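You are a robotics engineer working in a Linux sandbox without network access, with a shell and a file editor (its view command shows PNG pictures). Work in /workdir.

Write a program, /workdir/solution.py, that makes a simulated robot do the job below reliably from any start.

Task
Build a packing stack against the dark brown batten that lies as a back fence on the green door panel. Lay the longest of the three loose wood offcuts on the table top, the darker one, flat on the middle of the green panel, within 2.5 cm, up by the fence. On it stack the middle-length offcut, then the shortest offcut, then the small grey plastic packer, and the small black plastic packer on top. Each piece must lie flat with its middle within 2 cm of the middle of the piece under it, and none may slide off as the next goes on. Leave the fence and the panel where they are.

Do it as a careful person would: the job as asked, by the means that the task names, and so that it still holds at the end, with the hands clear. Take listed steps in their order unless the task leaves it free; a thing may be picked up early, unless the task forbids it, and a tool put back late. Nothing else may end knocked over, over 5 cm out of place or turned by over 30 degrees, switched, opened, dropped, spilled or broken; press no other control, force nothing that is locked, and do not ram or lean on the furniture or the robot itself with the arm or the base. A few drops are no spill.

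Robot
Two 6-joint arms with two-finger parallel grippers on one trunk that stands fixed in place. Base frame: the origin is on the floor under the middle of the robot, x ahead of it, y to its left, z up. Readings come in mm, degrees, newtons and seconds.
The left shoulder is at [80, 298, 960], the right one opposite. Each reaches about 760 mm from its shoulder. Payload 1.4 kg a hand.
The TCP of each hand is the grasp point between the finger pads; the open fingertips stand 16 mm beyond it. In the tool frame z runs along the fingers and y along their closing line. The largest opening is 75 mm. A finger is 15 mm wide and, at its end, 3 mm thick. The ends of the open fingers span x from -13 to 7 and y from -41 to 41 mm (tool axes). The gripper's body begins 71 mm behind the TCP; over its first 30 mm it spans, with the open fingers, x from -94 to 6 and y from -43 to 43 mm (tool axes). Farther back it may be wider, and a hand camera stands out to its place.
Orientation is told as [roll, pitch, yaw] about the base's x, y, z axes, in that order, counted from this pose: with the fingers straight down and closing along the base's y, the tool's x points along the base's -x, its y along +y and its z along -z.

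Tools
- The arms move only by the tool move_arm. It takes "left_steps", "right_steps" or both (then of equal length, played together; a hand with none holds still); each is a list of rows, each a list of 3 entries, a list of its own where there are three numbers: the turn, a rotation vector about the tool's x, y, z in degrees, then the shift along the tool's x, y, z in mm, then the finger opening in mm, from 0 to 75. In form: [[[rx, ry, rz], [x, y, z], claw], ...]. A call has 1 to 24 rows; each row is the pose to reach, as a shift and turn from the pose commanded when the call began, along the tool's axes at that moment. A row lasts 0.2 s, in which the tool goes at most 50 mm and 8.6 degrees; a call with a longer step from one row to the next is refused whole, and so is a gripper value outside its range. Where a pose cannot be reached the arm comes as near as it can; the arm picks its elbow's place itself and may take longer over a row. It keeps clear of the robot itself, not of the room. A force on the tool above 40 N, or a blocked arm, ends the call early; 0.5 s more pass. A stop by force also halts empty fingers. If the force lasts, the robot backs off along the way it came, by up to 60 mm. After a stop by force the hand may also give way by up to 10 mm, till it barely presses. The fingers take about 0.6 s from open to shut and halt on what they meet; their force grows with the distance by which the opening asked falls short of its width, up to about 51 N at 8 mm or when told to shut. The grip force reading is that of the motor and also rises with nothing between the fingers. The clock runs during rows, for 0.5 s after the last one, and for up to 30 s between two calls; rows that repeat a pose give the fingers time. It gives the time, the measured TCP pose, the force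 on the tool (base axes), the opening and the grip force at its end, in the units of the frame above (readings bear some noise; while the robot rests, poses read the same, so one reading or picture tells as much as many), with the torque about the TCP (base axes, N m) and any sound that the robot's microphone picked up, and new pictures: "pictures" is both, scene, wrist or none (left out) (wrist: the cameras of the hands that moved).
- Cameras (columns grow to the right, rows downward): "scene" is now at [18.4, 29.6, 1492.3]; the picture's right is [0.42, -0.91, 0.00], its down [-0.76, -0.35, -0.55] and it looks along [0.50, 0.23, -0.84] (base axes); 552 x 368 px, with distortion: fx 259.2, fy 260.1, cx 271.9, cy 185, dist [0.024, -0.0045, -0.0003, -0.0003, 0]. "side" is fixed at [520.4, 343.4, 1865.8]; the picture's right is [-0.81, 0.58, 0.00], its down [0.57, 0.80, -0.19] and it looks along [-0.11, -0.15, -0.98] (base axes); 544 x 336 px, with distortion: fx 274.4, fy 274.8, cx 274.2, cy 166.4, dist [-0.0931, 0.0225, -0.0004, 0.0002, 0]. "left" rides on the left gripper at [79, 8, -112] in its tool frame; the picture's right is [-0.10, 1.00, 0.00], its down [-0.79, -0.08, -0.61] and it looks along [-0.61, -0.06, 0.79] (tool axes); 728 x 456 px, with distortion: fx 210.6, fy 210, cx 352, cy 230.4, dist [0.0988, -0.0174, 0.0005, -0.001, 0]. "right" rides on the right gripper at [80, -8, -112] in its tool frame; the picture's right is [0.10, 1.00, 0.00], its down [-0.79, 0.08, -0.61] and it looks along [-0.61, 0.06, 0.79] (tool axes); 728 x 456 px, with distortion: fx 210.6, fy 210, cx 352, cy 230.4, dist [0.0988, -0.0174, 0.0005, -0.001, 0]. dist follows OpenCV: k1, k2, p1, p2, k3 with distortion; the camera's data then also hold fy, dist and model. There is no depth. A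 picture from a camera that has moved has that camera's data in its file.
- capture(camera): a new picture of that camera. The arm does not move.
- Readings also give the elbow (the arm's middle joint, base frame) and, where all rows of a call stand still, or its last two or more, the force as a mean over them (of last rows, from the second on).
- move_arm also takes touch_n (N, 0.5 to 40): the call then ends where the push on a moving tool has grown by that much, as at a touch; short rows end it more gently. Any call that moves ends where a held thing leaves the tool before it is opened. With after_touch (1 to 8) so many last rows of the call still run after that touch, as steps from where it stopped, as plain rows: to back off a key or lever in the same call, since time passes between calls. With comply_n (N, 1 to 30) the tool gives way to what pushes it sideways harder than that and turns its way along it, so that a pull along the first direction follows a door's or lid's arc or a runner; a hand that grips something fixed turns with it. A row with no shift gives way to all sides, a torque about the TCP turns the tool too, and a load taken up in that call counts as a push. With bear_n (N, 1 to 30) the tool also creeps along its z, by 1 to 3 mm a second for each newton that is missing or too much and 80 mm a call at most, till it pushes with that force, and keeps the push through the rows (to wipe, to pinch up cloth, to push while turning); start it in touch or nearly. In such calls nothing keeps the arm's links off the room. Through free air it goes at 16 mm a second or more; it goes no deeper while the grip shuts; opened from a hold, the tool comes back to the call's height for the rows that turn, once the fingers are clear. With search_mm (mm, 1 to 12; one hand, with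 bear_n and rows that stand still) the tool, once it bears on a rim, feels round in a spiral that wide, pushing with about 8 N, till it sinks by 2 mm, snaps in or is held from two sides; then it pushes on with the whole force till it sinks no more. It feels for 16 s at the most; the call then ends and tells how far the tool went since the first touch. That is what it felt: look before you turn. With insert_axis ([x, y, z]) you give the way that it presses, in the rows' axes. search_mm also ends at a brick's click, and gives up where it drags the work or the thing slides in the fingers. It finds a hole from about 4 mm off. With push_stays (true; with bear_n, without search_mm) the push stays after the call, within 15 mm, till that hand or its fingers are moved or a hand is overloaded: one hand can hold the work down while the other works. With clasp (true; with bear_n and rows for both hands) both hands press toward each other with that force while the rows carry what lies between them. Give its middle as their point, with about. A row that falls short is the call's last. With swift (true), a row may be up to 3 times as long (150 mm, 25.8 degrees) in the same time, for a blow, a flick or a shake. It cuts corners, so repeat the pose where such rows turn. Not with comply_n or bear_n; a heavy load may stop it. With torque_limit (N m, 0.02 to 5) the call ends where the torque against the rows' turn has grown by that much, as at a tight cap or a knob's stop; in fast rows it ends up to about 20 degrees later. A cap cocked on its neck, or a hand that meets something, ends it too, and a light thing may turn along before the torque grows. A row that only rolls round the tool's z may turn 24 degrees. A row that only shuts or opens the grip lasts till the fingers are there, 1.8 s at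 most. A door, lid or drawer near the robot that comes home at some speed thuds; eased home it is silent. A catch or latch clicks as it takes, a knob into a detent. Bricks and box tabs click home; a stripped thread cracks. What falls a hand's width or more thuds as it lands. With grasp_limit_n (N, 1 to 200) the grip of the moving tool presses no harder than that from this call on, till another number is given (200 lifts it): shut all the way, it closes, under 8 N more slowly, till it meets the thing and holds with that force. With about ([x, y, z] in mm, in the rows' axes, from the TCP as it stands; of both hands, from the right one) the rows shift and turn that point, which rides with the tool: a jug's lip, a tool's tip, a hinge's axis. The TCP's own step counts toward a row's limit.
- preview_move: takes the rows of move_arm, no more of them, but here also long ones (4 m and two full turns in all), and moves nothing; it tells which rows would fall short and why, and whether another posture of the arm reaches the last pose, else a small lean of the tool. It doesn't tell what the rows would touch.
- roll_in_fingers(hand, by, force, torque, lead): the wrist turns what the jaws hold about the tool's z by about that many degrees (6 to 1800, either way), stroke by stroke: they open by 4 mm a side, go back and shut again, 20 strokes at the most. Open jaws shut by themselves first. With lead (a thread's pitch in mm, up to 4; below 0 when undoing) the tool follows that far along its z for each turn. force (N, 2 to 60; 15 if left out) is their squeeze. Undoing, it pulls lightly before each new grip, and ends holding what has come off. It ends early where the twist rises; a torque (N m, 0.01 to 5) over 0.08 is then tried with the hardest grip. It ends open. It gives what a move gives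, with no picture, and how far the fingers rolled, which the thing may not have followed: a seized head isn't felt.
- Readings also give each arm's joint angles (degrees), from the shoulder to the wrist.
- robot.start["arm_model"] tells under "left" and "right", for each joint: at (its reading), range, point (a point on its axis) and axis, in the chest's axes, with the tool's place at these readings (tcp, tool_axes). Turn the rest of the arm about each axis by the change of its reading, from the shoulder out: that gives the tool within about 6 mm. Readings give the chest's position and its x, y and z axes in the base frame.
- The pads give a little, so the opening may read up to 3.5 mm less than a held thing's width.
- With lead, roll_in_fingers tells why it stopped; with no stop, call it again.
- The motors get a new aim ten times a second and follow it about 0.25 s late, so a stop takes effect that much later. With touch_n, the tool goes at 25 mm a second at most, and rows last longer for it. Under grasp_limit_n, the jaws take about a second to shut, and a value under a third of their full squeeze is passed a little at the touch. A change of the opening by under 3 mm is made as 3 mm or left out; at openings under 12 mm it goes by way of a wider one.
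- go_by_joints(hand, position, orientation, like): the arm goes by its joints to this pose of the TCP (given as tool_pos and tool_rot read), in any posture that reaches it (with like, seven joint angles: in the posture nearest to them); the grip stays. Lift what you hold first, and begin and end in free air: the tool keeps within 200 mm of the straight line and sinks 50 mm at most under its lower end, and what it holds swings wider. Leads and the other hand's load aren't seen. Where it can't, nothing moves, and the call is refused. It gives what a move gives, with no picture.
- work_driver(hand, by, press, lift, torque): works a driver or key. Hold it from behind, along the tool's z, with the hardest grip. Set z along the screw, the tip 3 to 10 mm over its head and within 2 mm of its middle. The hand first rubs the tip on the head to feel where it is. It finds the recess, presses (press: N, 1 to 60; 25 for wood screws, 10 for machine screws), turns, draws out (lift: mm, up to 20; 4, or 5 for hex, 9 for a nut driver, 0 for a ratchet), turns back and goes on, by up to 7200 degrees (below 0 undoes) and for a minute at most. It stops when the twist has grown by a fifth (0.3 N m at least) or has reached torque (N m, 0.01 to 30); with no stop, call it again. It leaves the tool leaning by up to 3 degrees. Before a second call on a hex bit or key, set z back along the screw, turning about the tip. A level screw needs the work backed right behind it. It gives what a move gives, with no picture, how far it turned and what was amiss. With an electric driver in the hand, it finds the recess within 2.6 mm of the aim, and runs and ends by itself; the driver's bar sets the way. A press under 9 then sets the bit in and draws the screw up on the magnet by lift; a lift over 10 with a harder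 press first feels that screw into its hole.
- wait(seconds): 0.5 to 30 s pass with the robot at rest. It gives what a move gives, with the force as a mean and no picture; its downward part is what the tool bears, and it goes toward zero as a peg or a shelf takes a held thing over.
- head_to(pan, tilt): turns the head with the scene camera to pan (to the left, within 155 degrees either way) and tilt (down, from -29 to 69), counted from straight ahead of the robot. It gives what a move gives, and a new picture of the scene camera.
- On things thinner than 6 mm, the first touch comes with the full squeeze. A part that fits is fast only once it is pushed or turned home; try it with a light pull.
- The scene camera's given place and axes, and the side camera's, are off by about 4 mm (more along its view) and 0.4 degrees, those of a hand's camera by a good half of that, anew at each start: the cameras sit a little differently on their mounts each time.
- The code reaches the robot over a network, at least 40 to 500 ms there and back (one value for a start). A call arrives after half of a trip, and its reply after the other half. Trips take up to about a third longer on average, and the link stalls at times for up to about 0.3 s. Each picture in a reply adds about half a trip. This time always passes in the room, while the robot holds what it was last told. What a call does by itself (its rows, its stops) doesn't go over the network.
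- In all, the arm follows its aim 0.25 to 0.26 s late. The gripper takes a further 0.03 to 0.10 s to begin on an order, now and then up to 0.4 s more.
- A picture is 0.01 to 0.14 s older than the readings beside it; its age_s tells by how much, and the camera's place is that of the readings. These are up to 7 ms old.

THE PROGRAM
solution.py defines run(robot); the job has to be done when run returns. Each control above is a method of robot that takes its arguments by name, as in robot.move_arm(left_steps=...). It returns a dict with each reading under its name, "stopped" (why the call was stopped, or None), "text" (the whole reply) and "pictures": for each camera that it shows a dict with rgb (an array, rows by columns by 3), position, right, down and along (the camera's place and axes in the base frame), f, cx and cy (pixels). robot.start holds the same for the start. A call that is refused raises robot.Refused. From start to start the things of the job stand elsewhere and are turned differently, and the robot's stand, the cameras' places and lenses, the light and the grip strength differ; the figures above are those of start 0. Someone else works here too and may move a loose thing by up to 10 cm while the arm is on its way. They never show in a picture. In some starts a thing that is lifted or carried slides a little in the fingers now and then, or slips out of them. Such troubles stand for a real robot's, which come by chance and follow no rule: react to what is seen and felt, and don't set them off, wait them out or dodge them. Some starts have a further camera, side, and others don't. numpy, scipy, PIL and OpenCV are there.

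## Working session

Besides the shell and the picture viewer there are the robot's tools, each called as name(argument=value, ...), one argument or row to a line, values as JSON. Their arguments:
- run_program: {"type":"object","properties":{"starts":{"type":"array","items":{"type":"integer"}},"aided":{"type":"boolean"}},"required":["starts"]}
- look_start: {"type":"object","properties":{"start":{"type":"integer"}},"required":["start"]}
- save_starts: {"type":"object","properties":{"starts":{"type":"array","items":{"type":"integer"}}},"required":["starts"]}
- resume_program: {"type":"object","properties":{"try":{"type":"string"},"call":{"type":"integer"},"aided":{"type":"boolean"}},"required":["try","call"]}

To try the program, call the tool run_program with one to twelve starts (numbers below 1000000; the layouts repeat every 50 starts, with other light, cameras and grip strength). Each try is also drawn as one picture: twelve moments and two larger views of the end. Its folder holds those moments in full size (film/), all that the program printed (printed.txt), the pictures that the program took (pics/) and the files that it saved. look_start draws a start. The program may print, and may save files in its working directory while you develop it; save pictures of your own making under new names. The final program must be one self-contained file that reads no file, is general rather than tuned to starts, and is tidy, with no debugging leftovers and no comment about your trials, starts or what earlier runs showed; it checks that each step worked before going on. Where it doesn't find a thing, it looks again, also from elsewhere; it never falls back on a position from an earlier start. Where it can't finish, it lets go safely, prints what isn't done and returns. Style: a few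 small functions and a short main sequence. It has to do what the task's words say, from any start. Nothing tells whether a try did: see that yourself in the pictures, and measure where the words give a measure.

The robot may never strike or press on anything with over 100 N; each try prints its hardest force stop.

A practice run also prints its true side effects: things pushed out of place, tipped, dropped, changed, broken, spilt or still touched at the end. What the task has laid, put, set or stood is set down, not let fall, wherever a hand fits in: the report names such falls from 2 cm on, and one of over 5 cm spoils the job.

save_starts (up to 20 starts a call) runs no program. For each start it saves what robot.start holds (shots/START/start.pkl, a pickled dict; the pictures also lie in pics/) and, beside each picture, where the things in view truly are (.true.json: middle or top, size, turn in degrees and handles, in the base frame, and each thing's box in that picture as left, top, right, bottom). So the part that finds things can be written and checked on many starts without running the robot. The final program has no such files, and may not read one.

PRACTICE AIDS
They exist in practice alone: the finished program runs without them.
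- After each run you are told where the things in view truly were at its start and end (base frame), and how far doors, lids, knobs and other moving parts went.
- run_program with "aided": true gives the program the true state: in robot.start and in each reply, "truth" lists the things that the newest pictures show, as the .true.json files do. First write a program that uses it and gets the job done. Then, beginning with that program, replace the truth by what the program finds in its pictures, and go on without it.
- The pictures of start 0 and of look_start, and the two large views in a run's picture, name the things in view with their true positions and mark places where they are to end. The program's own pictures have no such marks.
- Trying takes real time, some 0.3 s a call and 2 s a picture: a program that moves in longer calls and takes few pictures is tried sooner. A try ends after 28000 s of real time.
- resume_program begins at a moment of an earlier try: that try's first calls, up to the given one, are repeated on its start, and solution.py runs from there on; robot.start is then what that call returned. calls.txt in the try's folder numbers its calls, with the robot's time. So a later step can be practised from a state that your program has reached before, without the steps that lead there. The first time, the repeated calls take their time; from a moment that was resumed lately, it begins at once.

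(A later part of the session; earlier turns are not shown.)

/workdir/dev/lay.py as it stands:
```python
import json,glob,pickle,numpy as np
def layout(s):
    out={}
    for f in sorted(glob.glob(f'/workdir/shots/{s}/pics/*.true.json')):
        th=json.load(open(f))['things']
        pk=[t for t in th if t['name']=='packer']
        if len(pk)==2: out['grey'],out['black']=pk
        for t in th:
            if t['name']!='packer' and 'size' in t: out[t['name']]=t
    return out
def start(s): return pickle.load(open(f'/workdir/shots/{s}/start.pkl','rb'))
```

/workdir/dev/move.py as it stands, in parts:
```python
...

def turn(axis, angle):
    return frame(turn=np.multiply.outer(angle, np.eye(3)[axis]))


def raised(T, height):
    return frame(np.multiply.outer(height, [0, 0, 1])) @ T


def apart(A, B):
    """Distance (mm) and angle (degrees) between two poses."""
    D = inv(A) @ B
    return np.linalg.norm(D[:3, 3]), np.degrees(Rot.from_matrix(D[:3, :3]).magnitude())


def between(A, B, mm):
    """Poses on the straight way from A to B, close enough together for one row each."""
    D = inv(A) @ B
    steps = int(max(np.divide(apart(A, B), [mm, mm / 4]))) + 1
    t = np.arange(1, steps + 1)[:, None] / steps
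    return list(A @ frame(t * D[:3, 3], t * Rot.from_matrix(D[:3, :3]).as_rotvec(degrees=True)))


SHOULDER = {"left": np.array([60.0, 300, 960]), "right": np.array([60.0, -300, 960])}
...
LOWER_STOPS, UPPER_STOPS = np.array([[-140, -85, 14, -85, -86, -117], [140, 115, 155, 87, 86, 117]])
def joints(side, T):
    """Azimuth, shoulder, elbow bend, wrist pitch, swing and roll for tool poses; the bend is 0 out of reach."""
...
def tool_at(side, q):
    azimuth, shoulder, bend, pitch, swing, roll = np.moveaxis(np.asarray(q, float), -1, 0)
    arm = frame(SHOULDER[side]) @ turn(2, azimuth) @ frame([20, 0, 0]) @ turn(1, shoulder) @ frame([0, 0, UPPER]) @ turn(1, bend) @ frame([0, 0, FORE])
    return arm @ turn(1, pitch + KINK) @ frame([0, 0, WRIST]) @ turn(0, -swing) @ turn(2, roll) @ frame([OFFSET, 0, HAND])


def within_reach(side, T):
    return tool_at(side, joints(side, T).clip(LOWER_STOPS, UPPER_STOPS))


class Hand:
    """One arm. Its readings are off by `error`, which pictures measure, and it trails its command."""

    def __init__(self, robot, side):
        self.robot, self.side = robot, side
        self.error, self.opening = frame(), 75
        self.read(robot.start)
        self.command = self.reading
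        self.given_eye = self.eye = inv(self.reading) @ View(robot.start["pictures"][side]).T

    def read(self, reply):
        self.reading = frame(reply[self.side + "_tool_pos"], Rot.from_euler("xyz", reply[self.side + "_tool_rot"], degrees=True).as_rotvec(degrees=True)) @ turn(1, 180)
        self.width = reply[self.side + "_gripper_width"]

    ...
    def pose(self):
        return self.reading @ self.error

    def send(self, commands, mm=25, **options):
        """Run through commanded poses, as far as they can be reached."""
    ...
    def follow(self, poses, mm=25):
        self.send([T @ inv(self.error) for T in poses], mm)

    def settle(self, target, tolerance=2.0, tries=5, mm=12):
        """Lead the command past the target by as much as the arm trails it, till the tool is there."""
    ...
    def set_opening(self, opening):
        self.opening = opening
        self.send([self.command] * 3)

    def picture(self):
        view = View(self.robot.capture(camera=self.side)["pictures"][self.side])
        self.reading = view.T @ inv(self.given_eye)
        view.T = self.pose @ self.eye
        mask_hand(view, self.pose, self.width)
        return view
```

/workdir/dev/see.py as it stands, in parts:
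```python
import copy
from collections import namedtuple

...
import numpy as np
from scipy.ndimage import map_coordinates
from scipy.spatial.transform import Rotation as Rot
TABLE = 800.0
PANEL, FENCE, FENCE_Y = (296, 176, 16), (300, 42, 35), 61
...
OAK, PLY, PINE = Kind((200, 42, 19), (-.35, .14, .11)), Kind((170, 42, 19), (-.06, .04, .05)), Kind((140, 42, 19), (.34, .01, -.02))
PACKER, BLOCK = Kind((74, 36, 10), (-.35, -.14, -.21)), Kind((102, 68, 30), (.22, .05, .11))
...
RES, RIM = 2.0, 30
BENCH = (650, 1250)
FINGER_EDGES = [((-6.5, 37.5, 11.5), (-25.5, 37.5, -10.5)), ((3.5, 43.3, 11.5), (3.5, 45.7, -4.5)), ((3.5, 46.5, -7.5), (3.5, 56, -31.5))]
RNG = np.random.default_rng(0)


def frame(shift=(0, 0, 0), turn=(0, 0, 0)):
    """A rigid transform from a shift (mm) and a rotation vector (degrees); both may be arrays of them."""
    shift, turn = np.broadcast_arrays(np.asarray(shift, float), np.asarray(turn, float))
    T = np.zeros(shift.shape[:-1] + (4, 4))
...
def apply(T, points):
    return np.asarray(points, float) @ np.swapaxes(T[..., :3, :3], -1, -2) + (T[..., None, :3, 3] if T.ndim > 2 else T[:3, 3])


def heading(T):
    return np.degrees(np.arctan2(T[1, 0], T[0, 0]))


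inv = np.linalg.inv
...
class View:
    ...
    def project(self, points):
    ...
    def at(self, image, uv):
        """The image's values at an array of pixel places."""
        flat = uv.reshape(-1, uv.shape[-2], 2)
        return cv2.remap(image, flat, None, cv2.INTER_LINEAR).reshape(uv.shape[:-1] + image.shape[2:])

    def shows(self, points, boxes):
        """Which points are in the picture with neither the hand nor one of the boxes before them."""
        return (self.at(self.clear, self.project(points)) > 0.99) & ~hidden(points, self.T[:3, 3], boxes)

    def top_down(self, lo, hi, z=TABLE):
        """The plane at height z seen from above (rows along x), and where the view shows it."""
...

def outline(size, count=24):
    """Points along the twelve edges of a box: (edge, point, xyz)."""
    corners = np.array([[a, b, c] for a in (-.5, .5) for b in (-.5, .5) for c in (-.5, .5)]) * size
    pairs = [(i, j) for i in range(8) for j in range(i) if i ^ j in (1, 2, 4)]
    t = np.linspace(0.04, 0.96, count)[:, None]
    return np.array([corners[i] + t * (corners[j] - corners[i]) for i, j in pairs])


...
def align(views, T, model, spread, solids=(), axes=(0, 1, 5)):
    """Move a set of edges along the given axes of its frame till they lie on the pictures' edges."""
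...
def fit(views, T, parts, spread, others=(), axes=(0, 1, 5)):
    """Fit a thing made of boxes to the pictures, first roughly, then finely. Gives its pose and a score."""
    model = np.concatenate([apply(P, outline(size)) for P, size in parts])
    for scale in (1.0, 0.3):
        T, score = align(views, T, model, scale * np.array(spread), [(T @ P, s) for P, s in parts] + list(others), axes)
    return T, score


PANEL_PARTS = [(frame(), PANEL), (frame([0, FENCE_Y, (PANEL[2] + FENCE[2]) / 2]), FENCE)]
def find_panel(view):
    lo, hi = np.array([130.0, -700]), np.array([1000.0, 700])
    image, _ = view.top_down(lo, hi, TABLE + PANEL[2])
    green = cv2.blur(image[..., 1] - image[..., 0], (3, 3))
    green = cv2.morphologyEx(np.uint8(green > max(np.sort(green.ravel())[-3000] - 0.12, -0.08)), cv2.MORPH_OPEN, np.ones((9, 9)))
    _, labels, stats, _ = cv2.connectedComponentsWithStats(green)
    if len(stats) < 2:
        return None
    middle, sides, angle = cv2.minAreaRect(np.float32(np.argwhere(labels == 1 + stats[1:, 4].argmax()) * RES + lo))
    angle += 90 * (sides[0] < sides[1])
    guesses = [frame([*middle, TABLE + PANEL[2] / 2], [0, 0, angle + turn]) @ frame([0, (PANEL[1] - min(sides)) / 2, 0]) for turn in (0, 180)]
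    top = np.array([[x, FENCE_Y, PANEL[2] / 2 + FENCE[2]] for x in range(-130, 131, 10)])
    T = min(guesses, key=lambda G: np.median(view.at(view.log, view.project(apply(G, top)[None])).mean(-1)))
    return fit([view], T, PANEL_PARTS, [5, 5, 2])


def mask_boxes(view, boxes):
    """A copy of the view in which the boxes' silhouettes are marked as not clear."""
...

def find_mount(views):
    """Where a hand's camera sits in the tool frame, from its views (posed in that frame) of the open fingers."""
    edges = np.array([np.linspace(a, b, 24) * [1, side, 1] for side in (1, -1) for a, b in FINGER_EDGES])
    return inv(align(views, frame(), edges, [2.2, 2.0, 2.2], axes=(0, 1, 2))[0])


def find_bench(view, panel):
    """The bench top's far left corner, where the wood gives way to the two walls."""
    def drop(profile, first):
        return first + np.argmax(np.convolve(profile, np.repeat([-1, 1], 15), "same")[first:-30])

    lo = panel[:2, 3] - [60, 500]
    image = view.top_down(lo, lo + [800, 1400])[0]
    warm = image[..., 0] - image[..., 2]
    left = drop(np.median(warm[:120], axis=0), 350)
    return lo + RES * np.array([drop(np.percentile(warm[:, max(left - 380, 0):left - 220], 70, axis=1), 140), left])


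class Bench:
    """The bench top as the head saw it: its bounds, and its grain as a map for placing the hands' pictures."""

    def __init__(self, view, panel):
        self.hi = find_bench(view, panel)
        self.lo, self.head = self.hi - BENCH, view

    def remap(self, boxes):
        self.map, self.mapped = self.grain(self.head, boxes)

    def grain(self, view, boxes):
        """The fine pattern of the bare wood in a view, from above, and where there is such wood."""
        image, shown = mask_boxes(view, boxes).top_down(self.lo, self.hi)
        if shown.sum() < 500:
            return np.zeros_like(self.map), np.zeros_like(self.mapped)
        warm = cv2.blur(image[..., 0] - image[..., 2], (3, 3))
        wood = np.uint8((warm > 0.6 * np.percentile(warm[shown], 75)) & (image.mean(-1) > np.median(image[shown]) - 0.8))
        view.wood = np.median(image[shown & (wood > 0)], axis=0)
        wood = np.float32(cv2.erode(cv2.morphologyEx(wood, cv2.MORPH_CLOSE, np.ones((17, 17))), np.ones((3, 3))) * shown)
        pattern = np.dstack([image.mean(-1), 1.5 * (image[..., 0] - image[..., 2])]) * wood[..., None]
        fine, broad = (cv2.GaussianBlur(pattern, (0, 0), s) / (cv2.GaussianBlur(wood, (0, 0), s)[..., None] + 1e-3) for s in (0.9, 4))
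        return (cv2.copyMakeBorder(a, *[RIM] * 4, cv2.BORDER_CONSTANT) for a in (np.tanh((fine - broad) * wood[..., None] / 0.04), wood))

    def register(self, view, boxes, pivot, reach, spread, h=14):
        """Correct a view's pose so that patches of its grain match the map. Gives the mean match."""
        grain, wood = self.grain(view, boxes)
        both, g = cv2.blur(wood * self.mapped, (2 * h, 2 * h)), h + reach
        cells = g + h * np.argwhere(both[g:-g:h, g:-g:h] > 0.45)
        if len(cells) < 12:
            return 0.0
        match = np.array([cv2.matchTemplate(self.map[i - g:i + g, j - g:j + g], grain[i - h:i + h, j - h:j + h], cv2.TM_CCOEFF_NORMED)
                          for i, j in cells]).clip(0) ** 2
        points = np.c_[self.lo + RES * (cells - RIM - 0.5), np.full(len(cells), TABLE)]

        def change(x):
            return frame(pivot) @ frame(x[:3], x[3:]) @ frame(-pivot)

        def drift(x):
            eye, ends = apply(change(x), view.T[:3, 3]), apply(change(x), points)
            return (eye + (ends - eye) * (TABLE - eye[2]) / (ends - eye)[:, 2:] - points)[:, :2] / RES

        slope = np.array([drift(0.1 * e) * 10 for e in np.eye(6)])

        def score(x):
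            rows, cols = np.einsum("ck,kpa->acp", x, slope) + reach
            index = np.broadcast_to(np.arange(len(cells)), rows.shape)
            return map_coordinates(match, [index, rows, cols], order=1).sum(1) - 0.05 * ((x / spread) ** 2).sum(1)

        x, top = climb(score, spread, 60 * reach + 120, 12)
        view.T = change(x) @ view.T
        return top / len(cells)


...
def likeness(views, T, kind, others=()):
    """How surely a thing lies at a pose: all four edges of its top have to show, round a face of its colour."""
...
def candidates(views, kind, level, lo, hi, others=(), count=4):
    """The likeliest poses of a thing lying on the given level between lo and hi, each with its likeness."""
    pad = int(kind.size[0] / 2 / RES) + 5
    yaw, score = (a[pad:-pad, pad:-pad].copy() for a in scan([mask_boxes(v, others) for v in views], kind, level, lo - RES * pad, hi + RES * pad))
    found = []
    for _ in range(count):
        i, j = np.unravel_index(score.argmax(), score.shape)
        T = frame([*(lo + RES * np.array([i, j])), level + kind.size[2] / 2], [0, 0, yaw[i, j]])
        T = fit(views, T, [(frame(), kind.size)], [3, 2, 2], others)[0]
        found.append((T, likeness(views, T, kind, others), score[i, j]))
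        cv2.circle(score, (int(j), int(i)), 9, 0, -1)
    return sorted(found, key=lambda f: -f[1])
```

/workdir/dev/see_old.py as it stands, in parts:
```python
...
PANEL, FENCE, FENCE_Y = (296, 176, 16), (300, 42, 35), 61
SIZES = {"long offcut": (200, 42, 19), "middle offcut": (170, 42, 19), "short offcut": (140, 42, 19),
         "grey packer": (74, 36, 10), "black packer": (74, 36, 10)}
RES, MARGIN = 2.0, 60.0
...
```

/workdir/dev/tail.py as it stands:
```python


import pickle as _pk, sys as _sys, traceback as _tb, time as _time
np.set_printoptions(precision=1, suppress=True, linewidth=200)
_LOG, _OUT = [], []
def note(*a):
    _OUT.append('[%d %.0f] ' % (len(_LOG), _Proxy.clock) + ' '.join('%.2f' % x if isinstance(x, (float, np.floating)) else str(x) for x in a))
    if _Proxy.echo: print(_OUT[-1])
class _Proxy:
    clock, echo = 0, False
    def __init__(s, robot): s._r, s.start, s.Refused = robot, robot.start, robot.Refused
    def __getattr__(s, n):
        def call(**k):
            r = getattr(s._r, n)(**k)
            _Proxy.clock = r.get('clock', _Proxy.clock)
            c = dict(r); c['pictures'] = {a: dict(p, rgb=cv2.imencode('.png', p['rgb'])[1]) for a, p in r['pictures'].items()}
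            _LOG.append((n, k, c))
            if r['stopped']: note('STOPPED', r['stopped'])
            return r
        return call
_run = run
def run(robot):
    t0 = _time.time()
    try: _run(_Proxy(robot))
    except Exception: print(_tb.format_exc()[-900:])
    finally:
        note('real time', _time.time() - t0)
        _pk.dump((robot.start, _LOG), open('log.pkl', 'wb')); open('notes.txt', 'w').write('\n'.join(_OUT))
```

```bash
cd /workdir/dev && python3 - <<'E'
s=open('see.py').read()
a=s.index('class Bench'); b=s.index('    def register')
s=s[:a]+'''class Bench:
    """The bench top: its bounds, and a map of its grain by which the hands' pictures are placed."""

    def __init__(self, head, panel):
        self.hi = find_bench(head, panel)
        self.lo = self.hi - BENCH
        self.total = self.weight = 0

    def grain(self, view, boxes):
        """The fine pattern of the bare wood in a view, from above, and where there is such wood."""
        image, shown = mask_boxes(view, boxes).top_down(self.lo, self.hi)
        if shown.sum() < 500:
            raise Trouble("the bench is out of sight")
        warm = cv2.blur(image[..., 0] - image[..., 2], (3, 3))
        wood = np.uint8((warm > 0.6 * np.percentile(warm[shown], 75)) & (image.mean(-1) > np.median(image[shown]) - 0.8))
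        view.wood = np.median(image[shown], axis=0)
        wood = np.float32(cv2.erode(cv2.morphologyEx(wood, cv2.MORPH_CLOSE, np.ones((17, 17))), np.ones((3, 3))) * shown)
        view.other = shown & (wood == 0)
        pattern = np.dstack([image.mean(-1), 1.5 * (image[..., 0] - image[..., 2])]) * wood[..., None]
        fine, broad = (cv2.GaussianBlur(pattern, (0, 0), s) / (cv2.GaussianBlur(wood, (0, 0), s)[..., None] + 1e-3) for s in (0.9, 4))
        return (cv2.copyMakeBorder(a, *[RIM] * 4, cv2.BORDER_CONSTANT) for a in (np.tanh((fine - broad) * wood[..., None] / 0.04), wood))

    def learn(self, view, boxes):
        """Blend a placed view into the map; the nearer a spot was seen, the more it counts."""
        grain, wood = self.grain(view, boxes)
        x, y = np.indices(wood.shape) * RES + (self.lo - RIM * RES - view.T[:2, 3])[:, None, None]
        weight = np.float32(wood * 500 ** 2 / (x * x + y * y + (view.T[2, 3] - TABLE) ** 2))
        self.total, self.weight = self.total + grain * weight[..., None], self.weight + weight
        self.map, self.mapped = self.total / (self.weight[..., None] + 1e-3), self.weight > 0

'''+s[b:]
s=s.replace("found.append((T, likeness(views, T, kind, others), score[i, j]))","found.append((T, likeness(views, T, kind, others)))")
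s=s.replace('''RNG = np.random.default_rng(0)
''','''RNG = np.random.default_rng(0)


class Trouble(Exception):
    """A step did not go as meant; the job goes on from a fresh look."""
''')
open('see.py','w').write(s)
m=open('move.py').read()
m=m[m.index('def turn'):]
m=m.replace("[mm, mm / 4]","[mm, min(mm / 4, 8)]")
open('move.py','w').write('\n\n'+m)
E
cat > job.py <<'E'


ORDER = ["long offcut", "middle offcut", "short offcut", "grey packer", "black packer"]
KINDS = dict(zip(ORDER, [OAK, PLY, PINE, PACKER, PACKER]), block=BLOCK)
PAD = frame([2, 0, -9])
FINGER = [(15, -7, 4), (4, -14, 7), (-8, -22, 9), (-20, -30, 13), (-32, -38, 19), (-56, -48, 29)]
BODY = np.concatenate([(outline(size, count) + middle).reshape(-1, 3) for size, count, middle in [
    ((116, 100, 40), 4, (-44, 0, -86)), ((50, 56, 50), 2, (80, 0, -118)), ((110, 110, 130), 2, (-44, 0, -200))]])
GRID_LO, GRID = np.array([-200.0, -1000]), (800, 1000)
LEANS = frame(turn=[[a, 0, 0] for a in (0, 3, -3, 6, -6, 10, -10, 15, -15)] + [[0, a, 0] for a in (3, -3, 7, -7)])
Move = namedtuple("Move", "cost hand grip end")


def hand_cloud(opening):
    """Points on the outside of the hand, in the tool frame."""
    fingers = [(x, side * (opening / 2 + y), z) for side in (1, -1) for z, back, thick in FINGER for x in (back, 5) for y in (0, thick)]
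    return np.concatenate([fingers, BODY])


def clearance(heights, poses, cloud):
    """How far the lowest of the points stays above what lies under it, for each pose."""
    points = apply(poses, cloud)
    i, j = np.moveaxis(((points[..., :2] - GRID_LO) / RES + 0.5).astype(int).clip(0, np.array(GRID) - 1), -1, 0)
    return (points[..., 2] - heights[i, j]).min(-1)


def grips_for(kind):
    """Tool poses, in a piece's frame, that take it across its width; with the cost of each."""
    length, _, height = kind.size
    along, flip, tilt = (a.ravel() for a in np.meshgrid([0, -0.22, 0.22], [0, 180], [-30, -20, -10, 0, 10, 20, 30, 37, 43]))
    place = frame(np.outer(along, [length, 0, 0]) + [0, 0, 7 + (2 if kind is PACKER else 5) - height / 2])
    return place @ turn(2, flip) @ turn(1, 180 - tilt) @ PAD, 5 * abs(along) + (tilt / 28) ** 2


def presses_for(kind, toward):
    """Tool poses, in a piece's frame, that rest the shut fingertips on its middle and point along `toward`."""
    flip, tilt = (a.ravel() for a in np.meshgrid([90, -90], [10, 25, 35, 43, 50, 56]))
    place = frame([0, 0, kind.size[2] / 2 + 4], [0, 0, toward])
    return place @ turn(1, 180 - tilt) @ turn(2, flip) @ frame([1, 0, -15]), (tilt / 40) ** 2


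def strain(side, tools):
    """A cost that grows as the joints near their stops, and is infinite beyond them."""
    q = joints(side, tools)
    room = np.minimum(q - LOWER_STOPS, UPPER_STOPS - q) / [10, 10, 26, 10, 10, 14]
    return np.where(room.min(-1) > 0, 6 * ((1 - room).clip(0) ** 2).sum(-1), np.inf)


def options(side, error, heights, kind, spots, grips, slacks, leans=LEANS[:1], give=2.5):
    """For a piece at each spot and each grip on it: the cost, and the best tool pose and finger opening.

    The piece may lean, which rocks an edge of it up; `give` is the rock in mm that costs one unit."""
    leaned = spots @ leans[:, None]
    rock = abs(leaned[..., 2, :2]) @ kind.size[:2] / 2 - abs(spots[..., 2, :2]) @ kind.size[:2] / 2
    tools = raised(leaned, abs(rock))[:, :, None] @ grips
    costs = (rock[..., None] / give) ** 2 + strain(side, tools @ inv(error))
    openings, todo = np.zeros(costs.shape), np.isfinite(costs)
    for opening, price in slacks:
        free = todo.copy()
        free[todo] = clearance(heights, tools[todo], hand_cloud(opening)) > -3
        costs[free] += price
        openings[free], todo[free] = opening, False
    costs[todo] = np.inf
    best = (costs.argmin(0), *np.indices(costs.shape[1:]))
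    return costs[best], tools[best], openings[best]


class Scene:
    """What lies where, in the frame of the bench's map."""

    def __init__(self, head):
        self.panel = find_panel(head)
        self.bench = Bench(head, self.panel)
        self.pieces, self.stacked = {}, []
        self.bench.learn(head, self.boxes())

    def boxes(self, without=None):
        return [(self.panel @ P, size) for P, size in PANEL_PARTS] + [(T, KINDS[n].size) for n, T in self.pieces.items() if n != without]

    def find_all(self, views):
        """Find the loose pieces on the bench, the plainest to see first, and what else stands on it."""
        self.pieces = {name: self.pieces[name] for name in self.stacked}
        for name in ["grey packer", "black packer", "short offcut", "block", "long offcut", "middle offcut"]:
            if name not in self.stacked:
                T, score = candidates(views, KINDS[name], TABLE, self.bench.lo, self.bench.hi - [110, 0], self.boxes(), 3)[0]
                note('find_all', name, T[:3, 3], heading(T), score)  #dbg
                if score > 0.8:
                    self.pieces[name] = T
        self.tell_packers(views)
        self.bench.grain(views[0], self.boxes())
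        self.others = cv2.morphologyEx(np.uint8(views[0].other), cv2.MORPH_OPEN, np.ones((20, 20)))

    def tell_packers(self, views):
        """The grey packer shows lighter and a little greener than the black one."""
        grey, black = ORDER[3:]
        if grey in self.stacked or grey not in self.pieces or black not in self.pieces:
            return
        legs = np.array([apply(self.pieces[n], [[x, y, 5] for x in range(-28, 29, 4) for y in (-12, 12)]) for n in (grey, black)])
        shades = [np.median(view.at(view.log, view.project(legs)), axis=1) @ [-4.67, 10.33, -4.67]
                  for view in views if view.shows(legs, self.boxes()[:2]).mean(1).min() > 0.8]
        note('shades', [round(float(a - b), 2) for a, b in shades])  #dbg
        if sum(a - b for a, b in shades) < 0:
            self.pieces[grey], self.pieces[black] = self.pieces[black], self.pieces[grey]

    def heights(self, without, margin, walls=True):
        """A map of how high things stand, each grown by a margin in mm."""
        heights = np.full(GRID, TABLE + 0.5, np.float32)
        (i, j), (k, m) = (np.rint((np.array([self.bench.lo, self.bench.hi]) - GRID_LO) / RES)).astype(int)
        heights[i:k, j:m] = TABLE + 70 * self.others[:k - i, :m - j].astype(float)
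        heights[k - 65:] = TABLE + 135
        if walls:
            heights[:, m:] = TABLE + 900
        for top, corners in sorted(((c[:, 2].max(), c) for c in (apply(T, outline(size, 2, 0)).reshape(-1, 3) for T, size in self.boxes(without))),
                                   key=lambda box: box[0]):
            cv2.fillConvexPoly(heights, cv2.convexHull(np.rint((corners[:, 1::-1] - GRID_LO[::-1]) / RES).astype(np.int32)), float(top))
        return cv2.dilate(heights, cv2.getStructuringElement(cv2.MORPH_ELLIPSE, (int(margin / RES) * 2 + 1,) * 2))

    def goals(self, name):
        """Poses in which a piece lies right on the stack, with the cost of each."""
        place = ORDER.index(name)
        under = self.pieces[ORDER[place - 1]] if place else self.panel @ frame([0, 4, 0])
        level = TABLE + PANEL[2] + sum(KINDS[n].size[2] for n in ORDER[:place])
        shift, flip = (a.ravel() for a in np.meshgrid([0, -9, 9], [0, 180]))
        middle = frame([*under[:2, 3], level + KINDS[name].size[2] / 2], [0, 0, heading(under)])
        return middle @ frame(np.outer(shift, [1, 0, 0])) @ turn(2, flip), abs(shift) / 3

    def misfit(self, name):
        """How far a piece's middle lies from where it belongs, and how far it leans."""
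        T = self.pieces[name]
        return np.linalg.norm((T - self.goals(name)[0][0])[:3, 3]), np.degrees(np.arccos(min(T[2, 2], 1)))

    def bare(self, name, spots, margin):
        """Which of the spots are free bench top for a piece."""
        size = np.array(KINDS[name].size)
        sole = [[x, y, -0.5] for x in np.linspace(-0.5, 0.5, 11) for y in (-0.5, 0, 0.5)] * size
        return clearance(self.heights(name, margin), spots, sole) > -0.25


class Plan:
    """The cheapest way to get a piece onto the stack: at once, by way of a free spot, or after sliding it nearer."""

    def __init__(self, scene, name, doubt=0):
        self.scene, self.name, self.kind, self.doubt = scene, name, KINDS[name], doubt
        self.heights = scene.heights(name, 2)
        width = self.kind.size[1]
        self.wide, self.narrow = [(width + 28, 0), (width + 17, 0.8), (width + 9, 3)], [(width + 16, 0), (width + 9, 0.2), (width + 4, 1)]
        self.grips, self.prices = grips_for(self.kind)

    def taking(self, side, spots, grips, error=frame(), leans=LEANS[:1]):
        return options(side, error, self.heights, self.kind, spots, grips, self.wide, leans, self.kind.size[2] / 10)

    def putting(self, side, spots, grips, error=frame(), leans=LEANS[:1]):
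        return options(side, error, self.heights, self.kind, spots, grips, self.narrow, leans)

    def pressing(self, side, spots, grips, error=frame(), leans=None):
        return options(side, error, self.heights, self.kind, spots, grips, [(0, 0)])

    def stacking(self, side, grips):
        """For each grip, the cost of laying the piece on the stack, and the pose to lay it in."""
        goals, prices = self.scene.goals(self.name)
        costs = self.putting(side, goals, grips, leans=LEANS)[0] + prices[:, None]
        return costs.min(0), goals[costs.argmin(0)]

    def prepare(self):
        """Scatter free spots over the bench; for each grip, find the cost of going on with the piece in hand."""
        bench = self.scene.bench
        places = RNG.uniform([*bench.lo, TABLE + self.kind.size[2] / 2], [bench.lo[0] + 450, bench.hi[1], TABLE + self.kind.size[2] / 2], (2500, 3))
        spots = frame(places) @ turn(2, RNG.uniform(0, 360, len(places)))
        self.spots = spots[self.scene.bare(self.name, spots, 24)][:500]
        direct = {side: self.stacking(side, self.grips)[0] + self.prices for side in SHOULDER}
        there = {side: self.taking(side, self.spots, self.grips)[0] for side in SHOULDER}
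        self.rest = 7 + np.min([(there[side] + direct[side]).min(1) for side in SHOULDER], axis=0)
        self.rest += np.linalg.norm((self.spots - self.scene.pieces[self.name])[:, :2, 3], axis=1) / 200
        self.onward = {side: np.minimum(direct[side], (there[side] + self.rest[:, None]).min(0, initial=np.inf) + self.prices) for side in SHOULDER}

    def first_move(self):
        self.prepare()
        now, moves = self.scene.pieces[self.name], []
        for side in SHOULDER:
            costs = self.taking(side, now[None], self.grips, leans=LEANS[:7])[0][0] + self.onward[side] + RNG.uniform(0, self.doubt, len(self.grips))
            moves.append(Move(costs.min(), side, self.grips[costs.argmin()], None))
        if min(move.cost for move in moves) > 6 and self.name not in self.scene.stacked:
            moves += self.slides(now)
        note('moves', self.name, [(round(float(m.cost), 1), m.hand, m.end is not None) for m in moves])  #dbg
        return min(moves, key=lambda move: move.cost)

    def slides(self, now):
        """Each hand's best way to slide the piece straight along the bench."""
        angle, length = np.radians(np.arange(0, 360, 15))[:, None], np.arange(0, 201, 20)
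        ends = frame(np.stack([np.cos(angle) * length, np.sin(angle) * length, 0 * angle * length], -1)) @ raised(now, TABLE + self.kind.size[2] / 2 - now[2, 3])
        ends, free = ends.reshape(-1, 4, 4), np.ones(ends.shape[:2], bool)
        free[:, 1:] = self.scene.bare(self.name, ends, 6).reshape(free.shape)[:, 1:]
        rest = np.min([(self.taking(side, ends, self.grips, leans=LEANS[:3])[0] + self.onward[side]).min(1) for side in SHOULDER], axis=0)
        for side in SHOULDER:
            out = apply(inv(now), SHOULDER[side])
            presses, prices = presses_for(self.kind, np.degrees(np.arctan2(-out[1], -out[0])))
            costs = self.pressing(side, ends, presses)[0].reshape(free.shape + (-1,)) + prices + RNG.uniform(0, self.doubt, len(prices))
            costs = np.maximum.accumulate(np.where(free[..., None], costs, np.inf), axis=1) + 4 + length[:, None] / 100
            nearer = 40 + np.linalg.norm(ends[:, :2, 3] - SHOULDER[side][:2], axis=1) / 10
            costs[:, 0] = np.inf
            costs = costs.reshape(len(ends), -1) + (np.minimum(rest, nearer) + ~self.scene.bare(self.name, ends, 16))[:, None]
            end, press = np.unravel_index(costs.argmin(), costs.shape)
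            yield Move(costs.min(), side, presses[press], ends[end])

    def destination(self, side, grip):
        """Where a piece held in this grip goes next, and whether that is the stack."""
        cost, goal = self.stacking(side, grip[None])
        if cost[0] > 7:
            self.prepare()
            costs = self.putting(side, self.spots, grip[None], leans=LEANS[:5])[0][:, 0] + np.minimum(self.rest, 60)
            if costs.min() < cost[0]:
                return self.spots[costs.argmin()], False
        return goal[0], True


class Job:
    def __init__(self, robot):
        self.robot = robot
        self.hands = {side: Hand(robot, side) for side in SHOULDER}
        self.scene = self.held = None

    def look(self, hand):
        """Take a picture with a hand and place it by the bench's grain, which tells where the hand truly is."""
        return self.place(hand, hand.picture())

    def place(self, hand, view):
        boxes = self.scene.boxes()
        for reach, spread in ((24, [6, 6, 5, 2.5, 2.5, 2.5]), (6, [2, 2, 2, .8, .8, .8]), (3, [1, 1, 1, .4, .4, .4])):
            match = self.scene.bench.register(view, boxes, hand.pose[:3, 3], reach, spread)
        note('look', hand.side, match, hand.pose[:3, 3], (view.T @ inv(hand.eye) - hand.pose)[:3, 3], (view.T @ inv(hand.eye) - hand.reading)[:3, 3], apart(view.T @ inv(hand.eye), hand.reading)[1])  #dbg
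        if match > 0.15:
            hand.error = inv(hand.reading) @ view.T @ inv(hand.eye)
        view.T = hand.pose @ hand.eye
        if match > 0.25:
            self.scene.bench.learn(view, boxes)
        return view

    def travel(self, hand, target, mm=30):
        """Go to a pose by the joints, just high enough over what lies on the way and clear of the wall."""
        cloud = hand_cloud(max(hand.opening, hand.width))
        if self.held:
            cloud = np.concatenate([cloud, apply(inv(self.held[2]), outline(KINDS[self.held[1]].size, 8, 0)).reshape(-1, 3)])
        start, target = hand.pose, within_reach(hand.side, target)
        ends = joints(hand.side, np.array([start, target]))
        path = tool_at(hand.side, np.linspace(*ends, int(abs(ends[1] - ends[0]).max() / 2) + 3))
        path[:, 2, 3] = np.linspace(start[2, 3], target[2, 3], len(path))
        path = within_reach(hand.side, path)
        if self.scene:
            def smooth(need):
                return uniform_filter1d(maximum_filter1d(need.clip(0), 7), 5)
            path[:, 1, 3] -= smooth(apply(path, cloud)[..., 1].max(1) + 20 - self.scene.bench.hi[1])
            path[:, 2, 3] += smooth(24 - clearance(self.scene.heights(self.held and self.held[1], 24, walls=False), path, cloud))
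        hand.follow([*path[::2], path[-1], target], mm)

    def park(self, hand):
        """Lift a hand clear and fold its arm out of the head's view."""
        q = joints(hand.side, hand.pose)
        if q[1] > -25:
            hand.follow([raised(hand.pose, 50)])
            self.travel(hand, tool_at(hand.side, [5 * np.sign(SHOULDER[hand.side][1]), -35, 82, 45, 0, 0]), 40)

    def survey(self):
        """Look over the whole bench with the head and both hands, and find everything on it."""
        for hand in self.hands.values():
            self.park(hand)
        views = [View(self.robot.head_to(pan=0, tilt=58)["pictures"]["scene"])]
        first = self.scene is None
        self.scene = self.scene or Scene(views[0])
        self.scene.bench.grain(views[0], self.scene.boxes())
        for side, hand in self.hands.items():
            hand.opening, shots = 75, []
            for x, z in ((300, 1070), (470, 1050)):
                self.travel(hand, frame([x, 0.88 * SHOULDER[side][1], z], [0, 160, 0]), 40)
                shots.append((hand.picture(), hand.reading))
            if first:
                hand.calibrate([view for view, _ in shots])
            for view, hand.reading in shots:
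                view.T = hand.pose @ hand.eye
                views.append(self.place(hand, view))
            self.park(hand)
        self.scene.panel = fit(views, self.scene.panel, PANEL_PARTS, [3, 3, 1])[0]
        self.scene.find_all(views)
        note('panel', self.scene.panel[:3, 3], heading(self.scene.panel), 'bench', self.scene.bench.lo, self.scene.bench.hi)  #dbg

    def spot(self, view, name):
        """Bring a loose piece's pose up to date from a view; gives how far it is from where it was."""
        scene, kind = self.scene, KINDS[name]
        old, others = scene.pieces[name], scene.boxes(name)
        T = fit([view], old, [(frame(), kind.size)], [5, 3, 2], others)[0]
        found = [(T, likeness([view], T, kind, others) + 0.15)]
        if old[2, 3] < TABLE + kind.size[2]:
            found += candidates([view], kind, TABLE, old[:2, 3] - 120, old[:2, 3] + 120, others, 2)
        T, score = max(found, key=lambda f: f[1])
        note('spot', name, (T - old)[:3, 3], heading(T), [round(float(f[1]), 2) for f in found])  #dbg
        if score < 0.9:
            del scene.pieces[name]
            raise Trouble(f"the {name} is not where it was")
        scene.pieces[name] = T @ turn(2, 180 * (T[:3, 0] @ old[:3, 0] < 0))
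        return np.linalg.norm((T - old)[:3, 3])

    def approach(self, hand, name, move, aim):
        """Bring the hand just over a piece, looking on the way that the piece stays put. Gives the pose to go down to."""
        def aimed(error):
            cost, tool, opening = (a[0, 0] for a in aim(hand.side, self.scene.pieces[name][None], move.grip[None], error, LEANS[:7]))
            note('aim', cost, tool[:3, 3], opening)  #dbg
            if not np.isfinite(cost):
                raise Trouble(f"no room to reach the {name}")
            hand.opening = opening
            return tool

        over = 0 if move.end is not None else KINDS[name].size[2]
        self.travel(hand, raised(aimed(frame()), over + 45))
        for height, limit in ((over + 22, 30), (over + 8, 8)):
            if self.spot(self.look(hand), name) > limit:
                raise Trouble(f"the {name} has moved")
            tool = aimed(hand.error)
            hand.settle(raised(tool, height), 2.0 if hand.opening > KINDS[name].size[1] + 12 else 1.2)
        return tool

    def take(self, hand, name, move, plan):
        """Grip a piece, with the fingertips just off the bench, and lift it."""
        kind, tool = KINDS[name], self.approach(hand, name, move, plan.taking)
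        hand.settle(tool, 2.5, 2, 8)
        if self.spot(self.look(hand), name) > 6:
            raise Trouble(f"the {name} has moved")
        hand.settle(tool, 1.5, 4, 8)
        note('grasp at', (hand.pose - tool)[:3, 3], apart(hand.pose, tool)[1])  #dbg
        hand.set_opening(0)
        note('width', hand.width)  #dbg
        if not -5 < hand.width - kind.size[1] < 6:
            raise Trouble(f"the fingers missed the {name}")
        self.held = hand, name, inv(self.scene.pieces[name]) @ hand.pose
        if name in self.scene.stacked:
            self.scene.stacked.remove(name)
        hand.send([raised(hand.command, 15), raised(hand.pose @ inv(hand.error), 32)], 12)

    def look_at_load(self):
        """Look with the hand that holds a piece, and measure how the piece sits in its fingers."""
        hand, name, grip = self.held
        kind = KINDS[name]
        if hand.width < kind.size[1] - 8:
            raise Trouble(f"the {name} slipped out")
        self.scene.pieces[name] = hand.pose @ inv(grip)
        view = self.look(hand)
        T = hand.pose @ inv(grip)
        fits = [fit([view], T, [(frame(), kind.size)], spread, axes=range(6))[0] for spread in ([3, 1.5, 2, 2, 1.5, 1], [9, 1.5, 4, 3, 7, 1.5])]
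        scores = [likeness([view], F, kind) for F in fits]
        self.scene.pieces[name] = F = fits[np.argmax(np.add(scores, [0.05, 0]))]
        note('load', (inv(T) @ F)[:3, 3], Rot.from_matrix((inv(T) @ F)[:3, :3]).as_rotvec(degrees=True), np.round(scores, 2).tolist(), 'at', F[:3, 3])  #dbg
        self.held = hand, name, inv(F) @ hand.pose
        return self.held[2]

    def put(self):
        """Carry the held piece to the stack, or to a spot where it can be taken anew, and set it down."""
        hand, name, _ = self.held
        grip = self.look_at_load()
        plan = Plan(self.scene, name)
        end, on_stack = plan.destination(hand.side, grip)
        note('destination', end[:3, 3], heading(end), on_stack)  #dbg

        def aimed(error):
            cost, tool, opening = (a[0, 0] for a in plan.putting(hand.side, end[None], self.held[2][None], error, LEANS))
            note('aim', cost, tool[:3, 3], opening)  #dbg
            if not np.isfinite(cost):
                raise Trouble(f"no room to lay the {name} down")
            return tool, opening

        self.travel(hand, raised(aimed(frame())[0], 35), 22)
        for height in (14, 5):
            self.look_at_load()
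            tool, opening = aimed(hand.error)
            hand.settle(raised(tool, height), 1.5)
        hand.settle(raised(tool, -1), 2, 2, 6)
        note('release at', (hand.pose - tool)[:3, 3], apart(hand.pose, tool)[1])  #dbg
        self.scene.pieces[name] = frame([*(hand.pose @ inv(self.held[2]))[:2, 3], end[2, 3]], [0, 0, heading(end)])
        self.release(opening)
        self.spot(self.look(hand), name)
        if on_stack:
            self.scene.stacked.append(name)
            note('MISFIT', name, *self.scene.misfit(name), self.scene.pieces[name][:3, 3])  #dbg

    def release(self, opening):
        hand, self.held = self.held[0], None
        hand.set_opening(opening)
        hand.send([raised(hand.command, 20), raised(hand.reading, 65)], 12)

    def slide(self, hand, name, move, plan):
        """Rest the shut fingertips on a piece and draw it along the bench."""
        tool = self.approach(hand, name, move, plan.pressing)
        hand.send([raised(hand.command, -24)], 8)
        way = frame([*(move.end - self.scene.pieces[name])[:2, 3], 0])
        note('pressed', (hand.pose - tool)[:3, 3], 'way', way[:3, 3])  #dbg
        hand.send([way @ hand.command], 10)
        self.scene.pieces[name] = frame([*(hand.pose - tool)[:2, 3], 0]) @ self.scene.pieces[name]
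        hand.send([raised(hand.reading, 70)], 15)
        self.spot(self.look(hand), name)

    def next_piece(self):
        """The lowest piece that does not lie right on the stack yet."""
        return next((n for n in ORDER if n not in self.scene.stacked or not (np.array(self.scene.misfit(n)) < [13, 5]).all()), None)

    def step(self, name, doubt):
        if self.held:
            return self.put()
        if any(n not in self.scene.pieces for n in ORDER):
            return self.survey()
        plan = Plan(self.scene, name, doubt)
        move = plan.first_move()
        if not np.isfinite(move.cost):
            raise Trouble(f"no way to reach the {name}")
        for side, hand in self.hands.items():
            if side != move.hand:
                self.park(hand)
        (self.take if move.end is None else self.slide)(self.hands[move.hand], name, move, plan)

    def recover(self):
        """After trouble: keep hold of what is still held; otherwise back away."""
        if self.held and self.held[0].width < KINDS[self.held[1]].size[1] - 8:
            del self.scene.pieces[self.held[1]]
            self.held = None
        for hand in self.hands.values():
            if hand.pose[2, 3] < TABLE + 150:
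                if not self.held and hand.width > hand.opening + 5:
                    hand.set_opening(hand.width + 8)
                hand.send([raised(hand.reading, 40)], 15)


def run(robot):
    job = Job(robot)
    job.survey()
    troubles = Counter()
    while (name := job.next_piece()) and troubles[name] < 6:
        try:
            job.step(name, troubles[name])
        except Trouble as trouble:
            print(trouble)
            note('TROUBLE', trouble)  #dbg
            troubles[name] += 1
            job.recover()
    for hand in job.hands.values():
        job.park(hand)
    print(f"Not done: the {name} and what goes on it." if name else "The stack is built.")
E
python3 - <<'E'
s=open('see.py').read()
s=s.replace("from collections import namedtuple","from collections import Counter, namedtuple").replace("import map_coordinates","import map_coordinates, maximum_filter1d, uniform_filter1d")
s=s.replace("def outline(size, count=24):","def outline(size, count=24, inset=0.04):").replace("np.linspace(0.04, 0.96, count)","np.linspace(inset, 1 - inset, count)")
s=s.replace("    if len(stats) < 2:\n        return None","    if len(stats) < 2:\n        raise Trouble(\"the green panel is not in sight\")").replace("return fit([view], T, PANEL_PARTS, [5, 5, 2])","return fit([view], T, PANEL_PARTS, [5, 5, 2])[0]")
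a=s.index('def find_mount'); b=s.index('def find_bench')
s=s[:a]+s[b:]
open('see.py','w').write(s)
m=open('move.py').read()
m+='''
    def calibrate(self, views):
        """Find where the camera truly sits on the hand from its views of the open fingers."""
        for view in views:
            view.T = self.eye
        edges = np.array([np.linspace(a, b, 24) * [1, side, 1] for side in (1, -1) for a, b in FINGER_EDGES])
        bare = [copy.copy(view) for view in views]
        for view in bare:
            view.clear = np.ones_like(view.clear)
        self.eye = inv(align(bare, frame(), edges, [2.2, 2.0, 2.2], axes=(0, 1, 2))[0]) @ self.eye
        note('mount', (self.eye - self.given_eye)[:3, 3])  #dbg
'''
open('move.py','w').write(m)
E
cat > mk.sh <<'E'
cd /workdir/dev && cat see.py move.py job.py tail.py > ../solution.py && cp ../solution.py sol.py
E
sh mk.sh
cat > t_plan.py <<'E'
import sys,time,sol
from sol import *
from lay import layout
from multiprocessing import Pool
cv2.setNumThreads(1)
NAMES=dict(zip(ORDER+['block'],['oak offcut','plywood offcut','pine offcut','grey','black','sanding block']))
def test(s):
    L=layout(s); sc=Scene.__new__(Scene); P=lambda t,z: frame([*t['centre'][:2],z],[0,0,t['yaw']])
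    sc.panel=P(L['small door'],808); sc.pieces={n:P(L[k],800+KINDS[n].size[2]/2) for n,k in NAMES.items() if k in L}; sc.stacked=[]
    front=min(apply(T,outline(sz,2,0))[...,0].min() for T,sz in sc.boxes())-8
    b=sc.bench=Bench.__new__(Bench); b.lo=np.array([front,-620. if s!=19 else -710]); b.hi=b.lo+BENCH
    sc.others=np.zeros((325,625),np.uint8); sc.others[180:290,255:315]=1; sc.others[195:300,365:425]=1
    out='%2d'%s; t0=time.time()
    for n in ORDER:
        out+=' |'
        for k in range(5):
            pl=Plan(sc,n); m=pl.first_move()
            if not np.isfinite(m.cost): out+=' FAIL'; break
            if m.end is not None: out+=' %sdrag%d(%.0f)'%(m.hand[0],np.linalg.norm((m.end-sc.pieces[n])[:2,3]),m.cost); sc.pieces[n]=m.end; continue
            end,on=pl.destination(m.hand,m.grip); sc.pieces[n]=end
            out+=' %s%s%d(%.0f)'%(m.hand[0].upper(),'' if on else 'via',np.degrees(np.arcsin(-m.grip[2,0])),m.cost)
            if on: break
        sc.pieces[n]=sc.goals(n)[0][0]; sc.stacked.append(n)
    return out+' %.0fs'%(time.time()-t0)
if __name__=='__main__':
    with Pool(2) as Q:
        for o in Q.imap(test,[int(a) for a in sys.argv[1:]] or range(35)): print(o,flush=True)
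E
export OMP_NUM_THREADS=1 OPENBLAS_NUM_THREADS=1; timeout 560 python3 t_plan.py
```

```text
 0 | L-10(2) | L-19(3) | L36(4) | rdrag100(8) L29(3) | rdrag160(10) L29(4) 1smultiprocessing.pool.RemoteTraceback: 
"""
Traceback (most recent call last):
  File "/workdir/dev/t_plan.py", line 17, in test
    pl=Plan(sc,n); m=pl.first_move()
  File "/workdir/dev/sol.py", line 608, in __init__
    self.heights = scene.heights(name, 2)
                   ~~~~~~~~~~~~~^^^^^^^^^
  File "/workdir/dev/sol.py", line 573, in heights
    heights[i:k, j:m] = TABLE + 70 * self.others[:k - i, :m - j].astype(float)
    ~~~~~~~^^^^^^^^^^
ValueError: could not broadcast input array from shape (325,625) into shape (326,625)
"""

The above exception was the direct cause of the following exception:

Traceback (most recent call last):
  File "/workdir/dev/t_plan.py", line 27, in <module>
    for o in Q.imap(test,[int(a) for a in sys.argv[1:]] or range(35)): print(o,flush=True)
             ~~~~~~^^^^^^^^^^^^^^^^^^^^^^^^^^^^^^^^^^^^^^^^^^^^^^^^^^
ValueError: could not broadcast input array from shape (325,625) into shape (326,625)
```

```bash
cd /workdir/dev && python3 - <<'E'
s=open('job.py').read()
s=s.replace('''        (i, j), (k, m) = (np.rint((np.array([self.bench.lo, self.bench.hi]) - GRID_LO) / RES)).astype(int)
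        heights[i:k, j:m] = TABLE + 70 * self.others[:k - i, :m - j].astype(float)
''','''        i, j = np.rint((self.bench.lo - GRID_LO) / RES).astype(int)
        k, m = np.add(self.others.shape, [i, j])
        heights[i:k, j:m] = TABLE + 70.0 * self.others
''')
open('job.py','w').write(s)
E
sh mk.sh; export OMP_NUM_THREADS=1 OPENBLAS_NUM_THREADS=1; timeout 560 python3 t_plan.py
```

```text
 0 | L-10(2) | L-19(3) | L36(4) | rdrag100(8) L29(3) | rdrag160(10) L29(4) 1s
 1 | R20(1) | L29(2) | R0(0) | R-10(1) | R0(3) 1s
 2 | L9(2) | L9(1) | R0(0) | R0(0) | rdrag119(6) R0(0) 1s
 3 | L9(1) | L9(0) | R29(1) | R29(1) | R29(1) 1s
 4 | L20(1) | L0(1) | R9(0) | R9(0) | rdrag159(7) R9(0) 1s
 5 | L-10(1) | L-10(2) | R0(0) | R0(0) | rdrag100(5) R0(0) 1s
 6 | L29(4) | L29(5) | L36(3) | rdrag60(8) R43(3) | rdrag179(10) R43(3) 1s
 7 | L29(3) | L-10(1) | R0(0) | R0(0) | rdrag79(5) R0(0) 1s
 8 | L20(1) | L9(0) | R0(0) | R0(0) | rdrag179(7) R0(0) 1s
 9 | L0(1) | L0(0) | R20(1) | R20(1) | R20(1) 1s
10 | L0(4) | L0(0) | R9(0) | R9(0) | R9(0) 1s
11 | L0(1) | L9(0) | R9(0) | R9(0) | rdrag119(6) R9(0) 1s
12 | L9(1) | L9(0) | R9(0) | R9(0) | R9(0) 1s
13 | L-10(1) | L0(0) | L0(0) | R20(1) | R20(6) 1s
14 | L9(1) | L20(1) | R0(0) | R0(0) | rdrag59(5) R0(0) 1s
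15 | L0(0) | L0(0) | R9(0) | R9(0) | R9(0) 1s
16 | L20(1) | ldrag80(5) L9(0) | R29(2) | R29(6) | rdrag119(7) R36(2) 1s
17 | L0(2) | L0(0) | R20(1) | R20(4) | rdrag60(6) R20(1) 1s
18 | L20(2) | L20(1) | R0(0) | R0(0) | rdrag179(7) R0(0) 1s
19 | ldrag80(11) R43(5) | ldrag159(14) L43(7) | R36(4) | rdrag160(10) R43(3) | rdrag199(14) R43(6) 2s
20 | L20(2) | L20(1) | R0(0) | rdrag140(6) R0(0) | rdrag200(10) R0(2) 1s
21 | L0(0) | L9(0) | R29(1) | R29(2) | rdrag60(7) R36(2) 1s
22 | L29(3) | ldrag60(7) L36(2) | R20(1) | R20(1) | rdrag200(9) R20(1) 1s
23 | R20(1) | L29(1) | R0(0) | R0(0) | R0(0) 1s
24 | L0(1) | L0(0) | L0(0) | R9(0) | rdrag100(6) R20(1) 1s
25 | L0(1) | L-10(2) | L0(1) | L20(1) | R43(6) 1s
26 | L29(2) | ldrag100(8) L36(2) | R9(0) | rdrag20(100) R20(11) | R9(0) 1s
27 | L0(1) | L0(0) | R0(0) | R0(0) | R9(4) 1s
28 | L9(1) | L9(0) | R0(0) | R9(0) | R9(0) 1s
29 | L0(1) | ldrag119(6) L9(0) | R20(1) | R29(2) | rdrag160(7) R20(1) 1s
30 | L20(2) | L20(1) | L20(1) | R43(3) | R43(4) 1s
31 | L9(1) | L0(1) | R0(0) | R0(0) | R0(1) 1s
32 | L20(1) | L20(1) | R9(1) | R20(1) | rdrag80(6) R20(1) 1s
33 | L9(1) | L0(2) | L29(2) | R43(3) | rdrag180(6) L9(0) 1s
34 | L20(1) | L0(1) | R-10(0) | R-10(0) | R-10(2) 1s
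```

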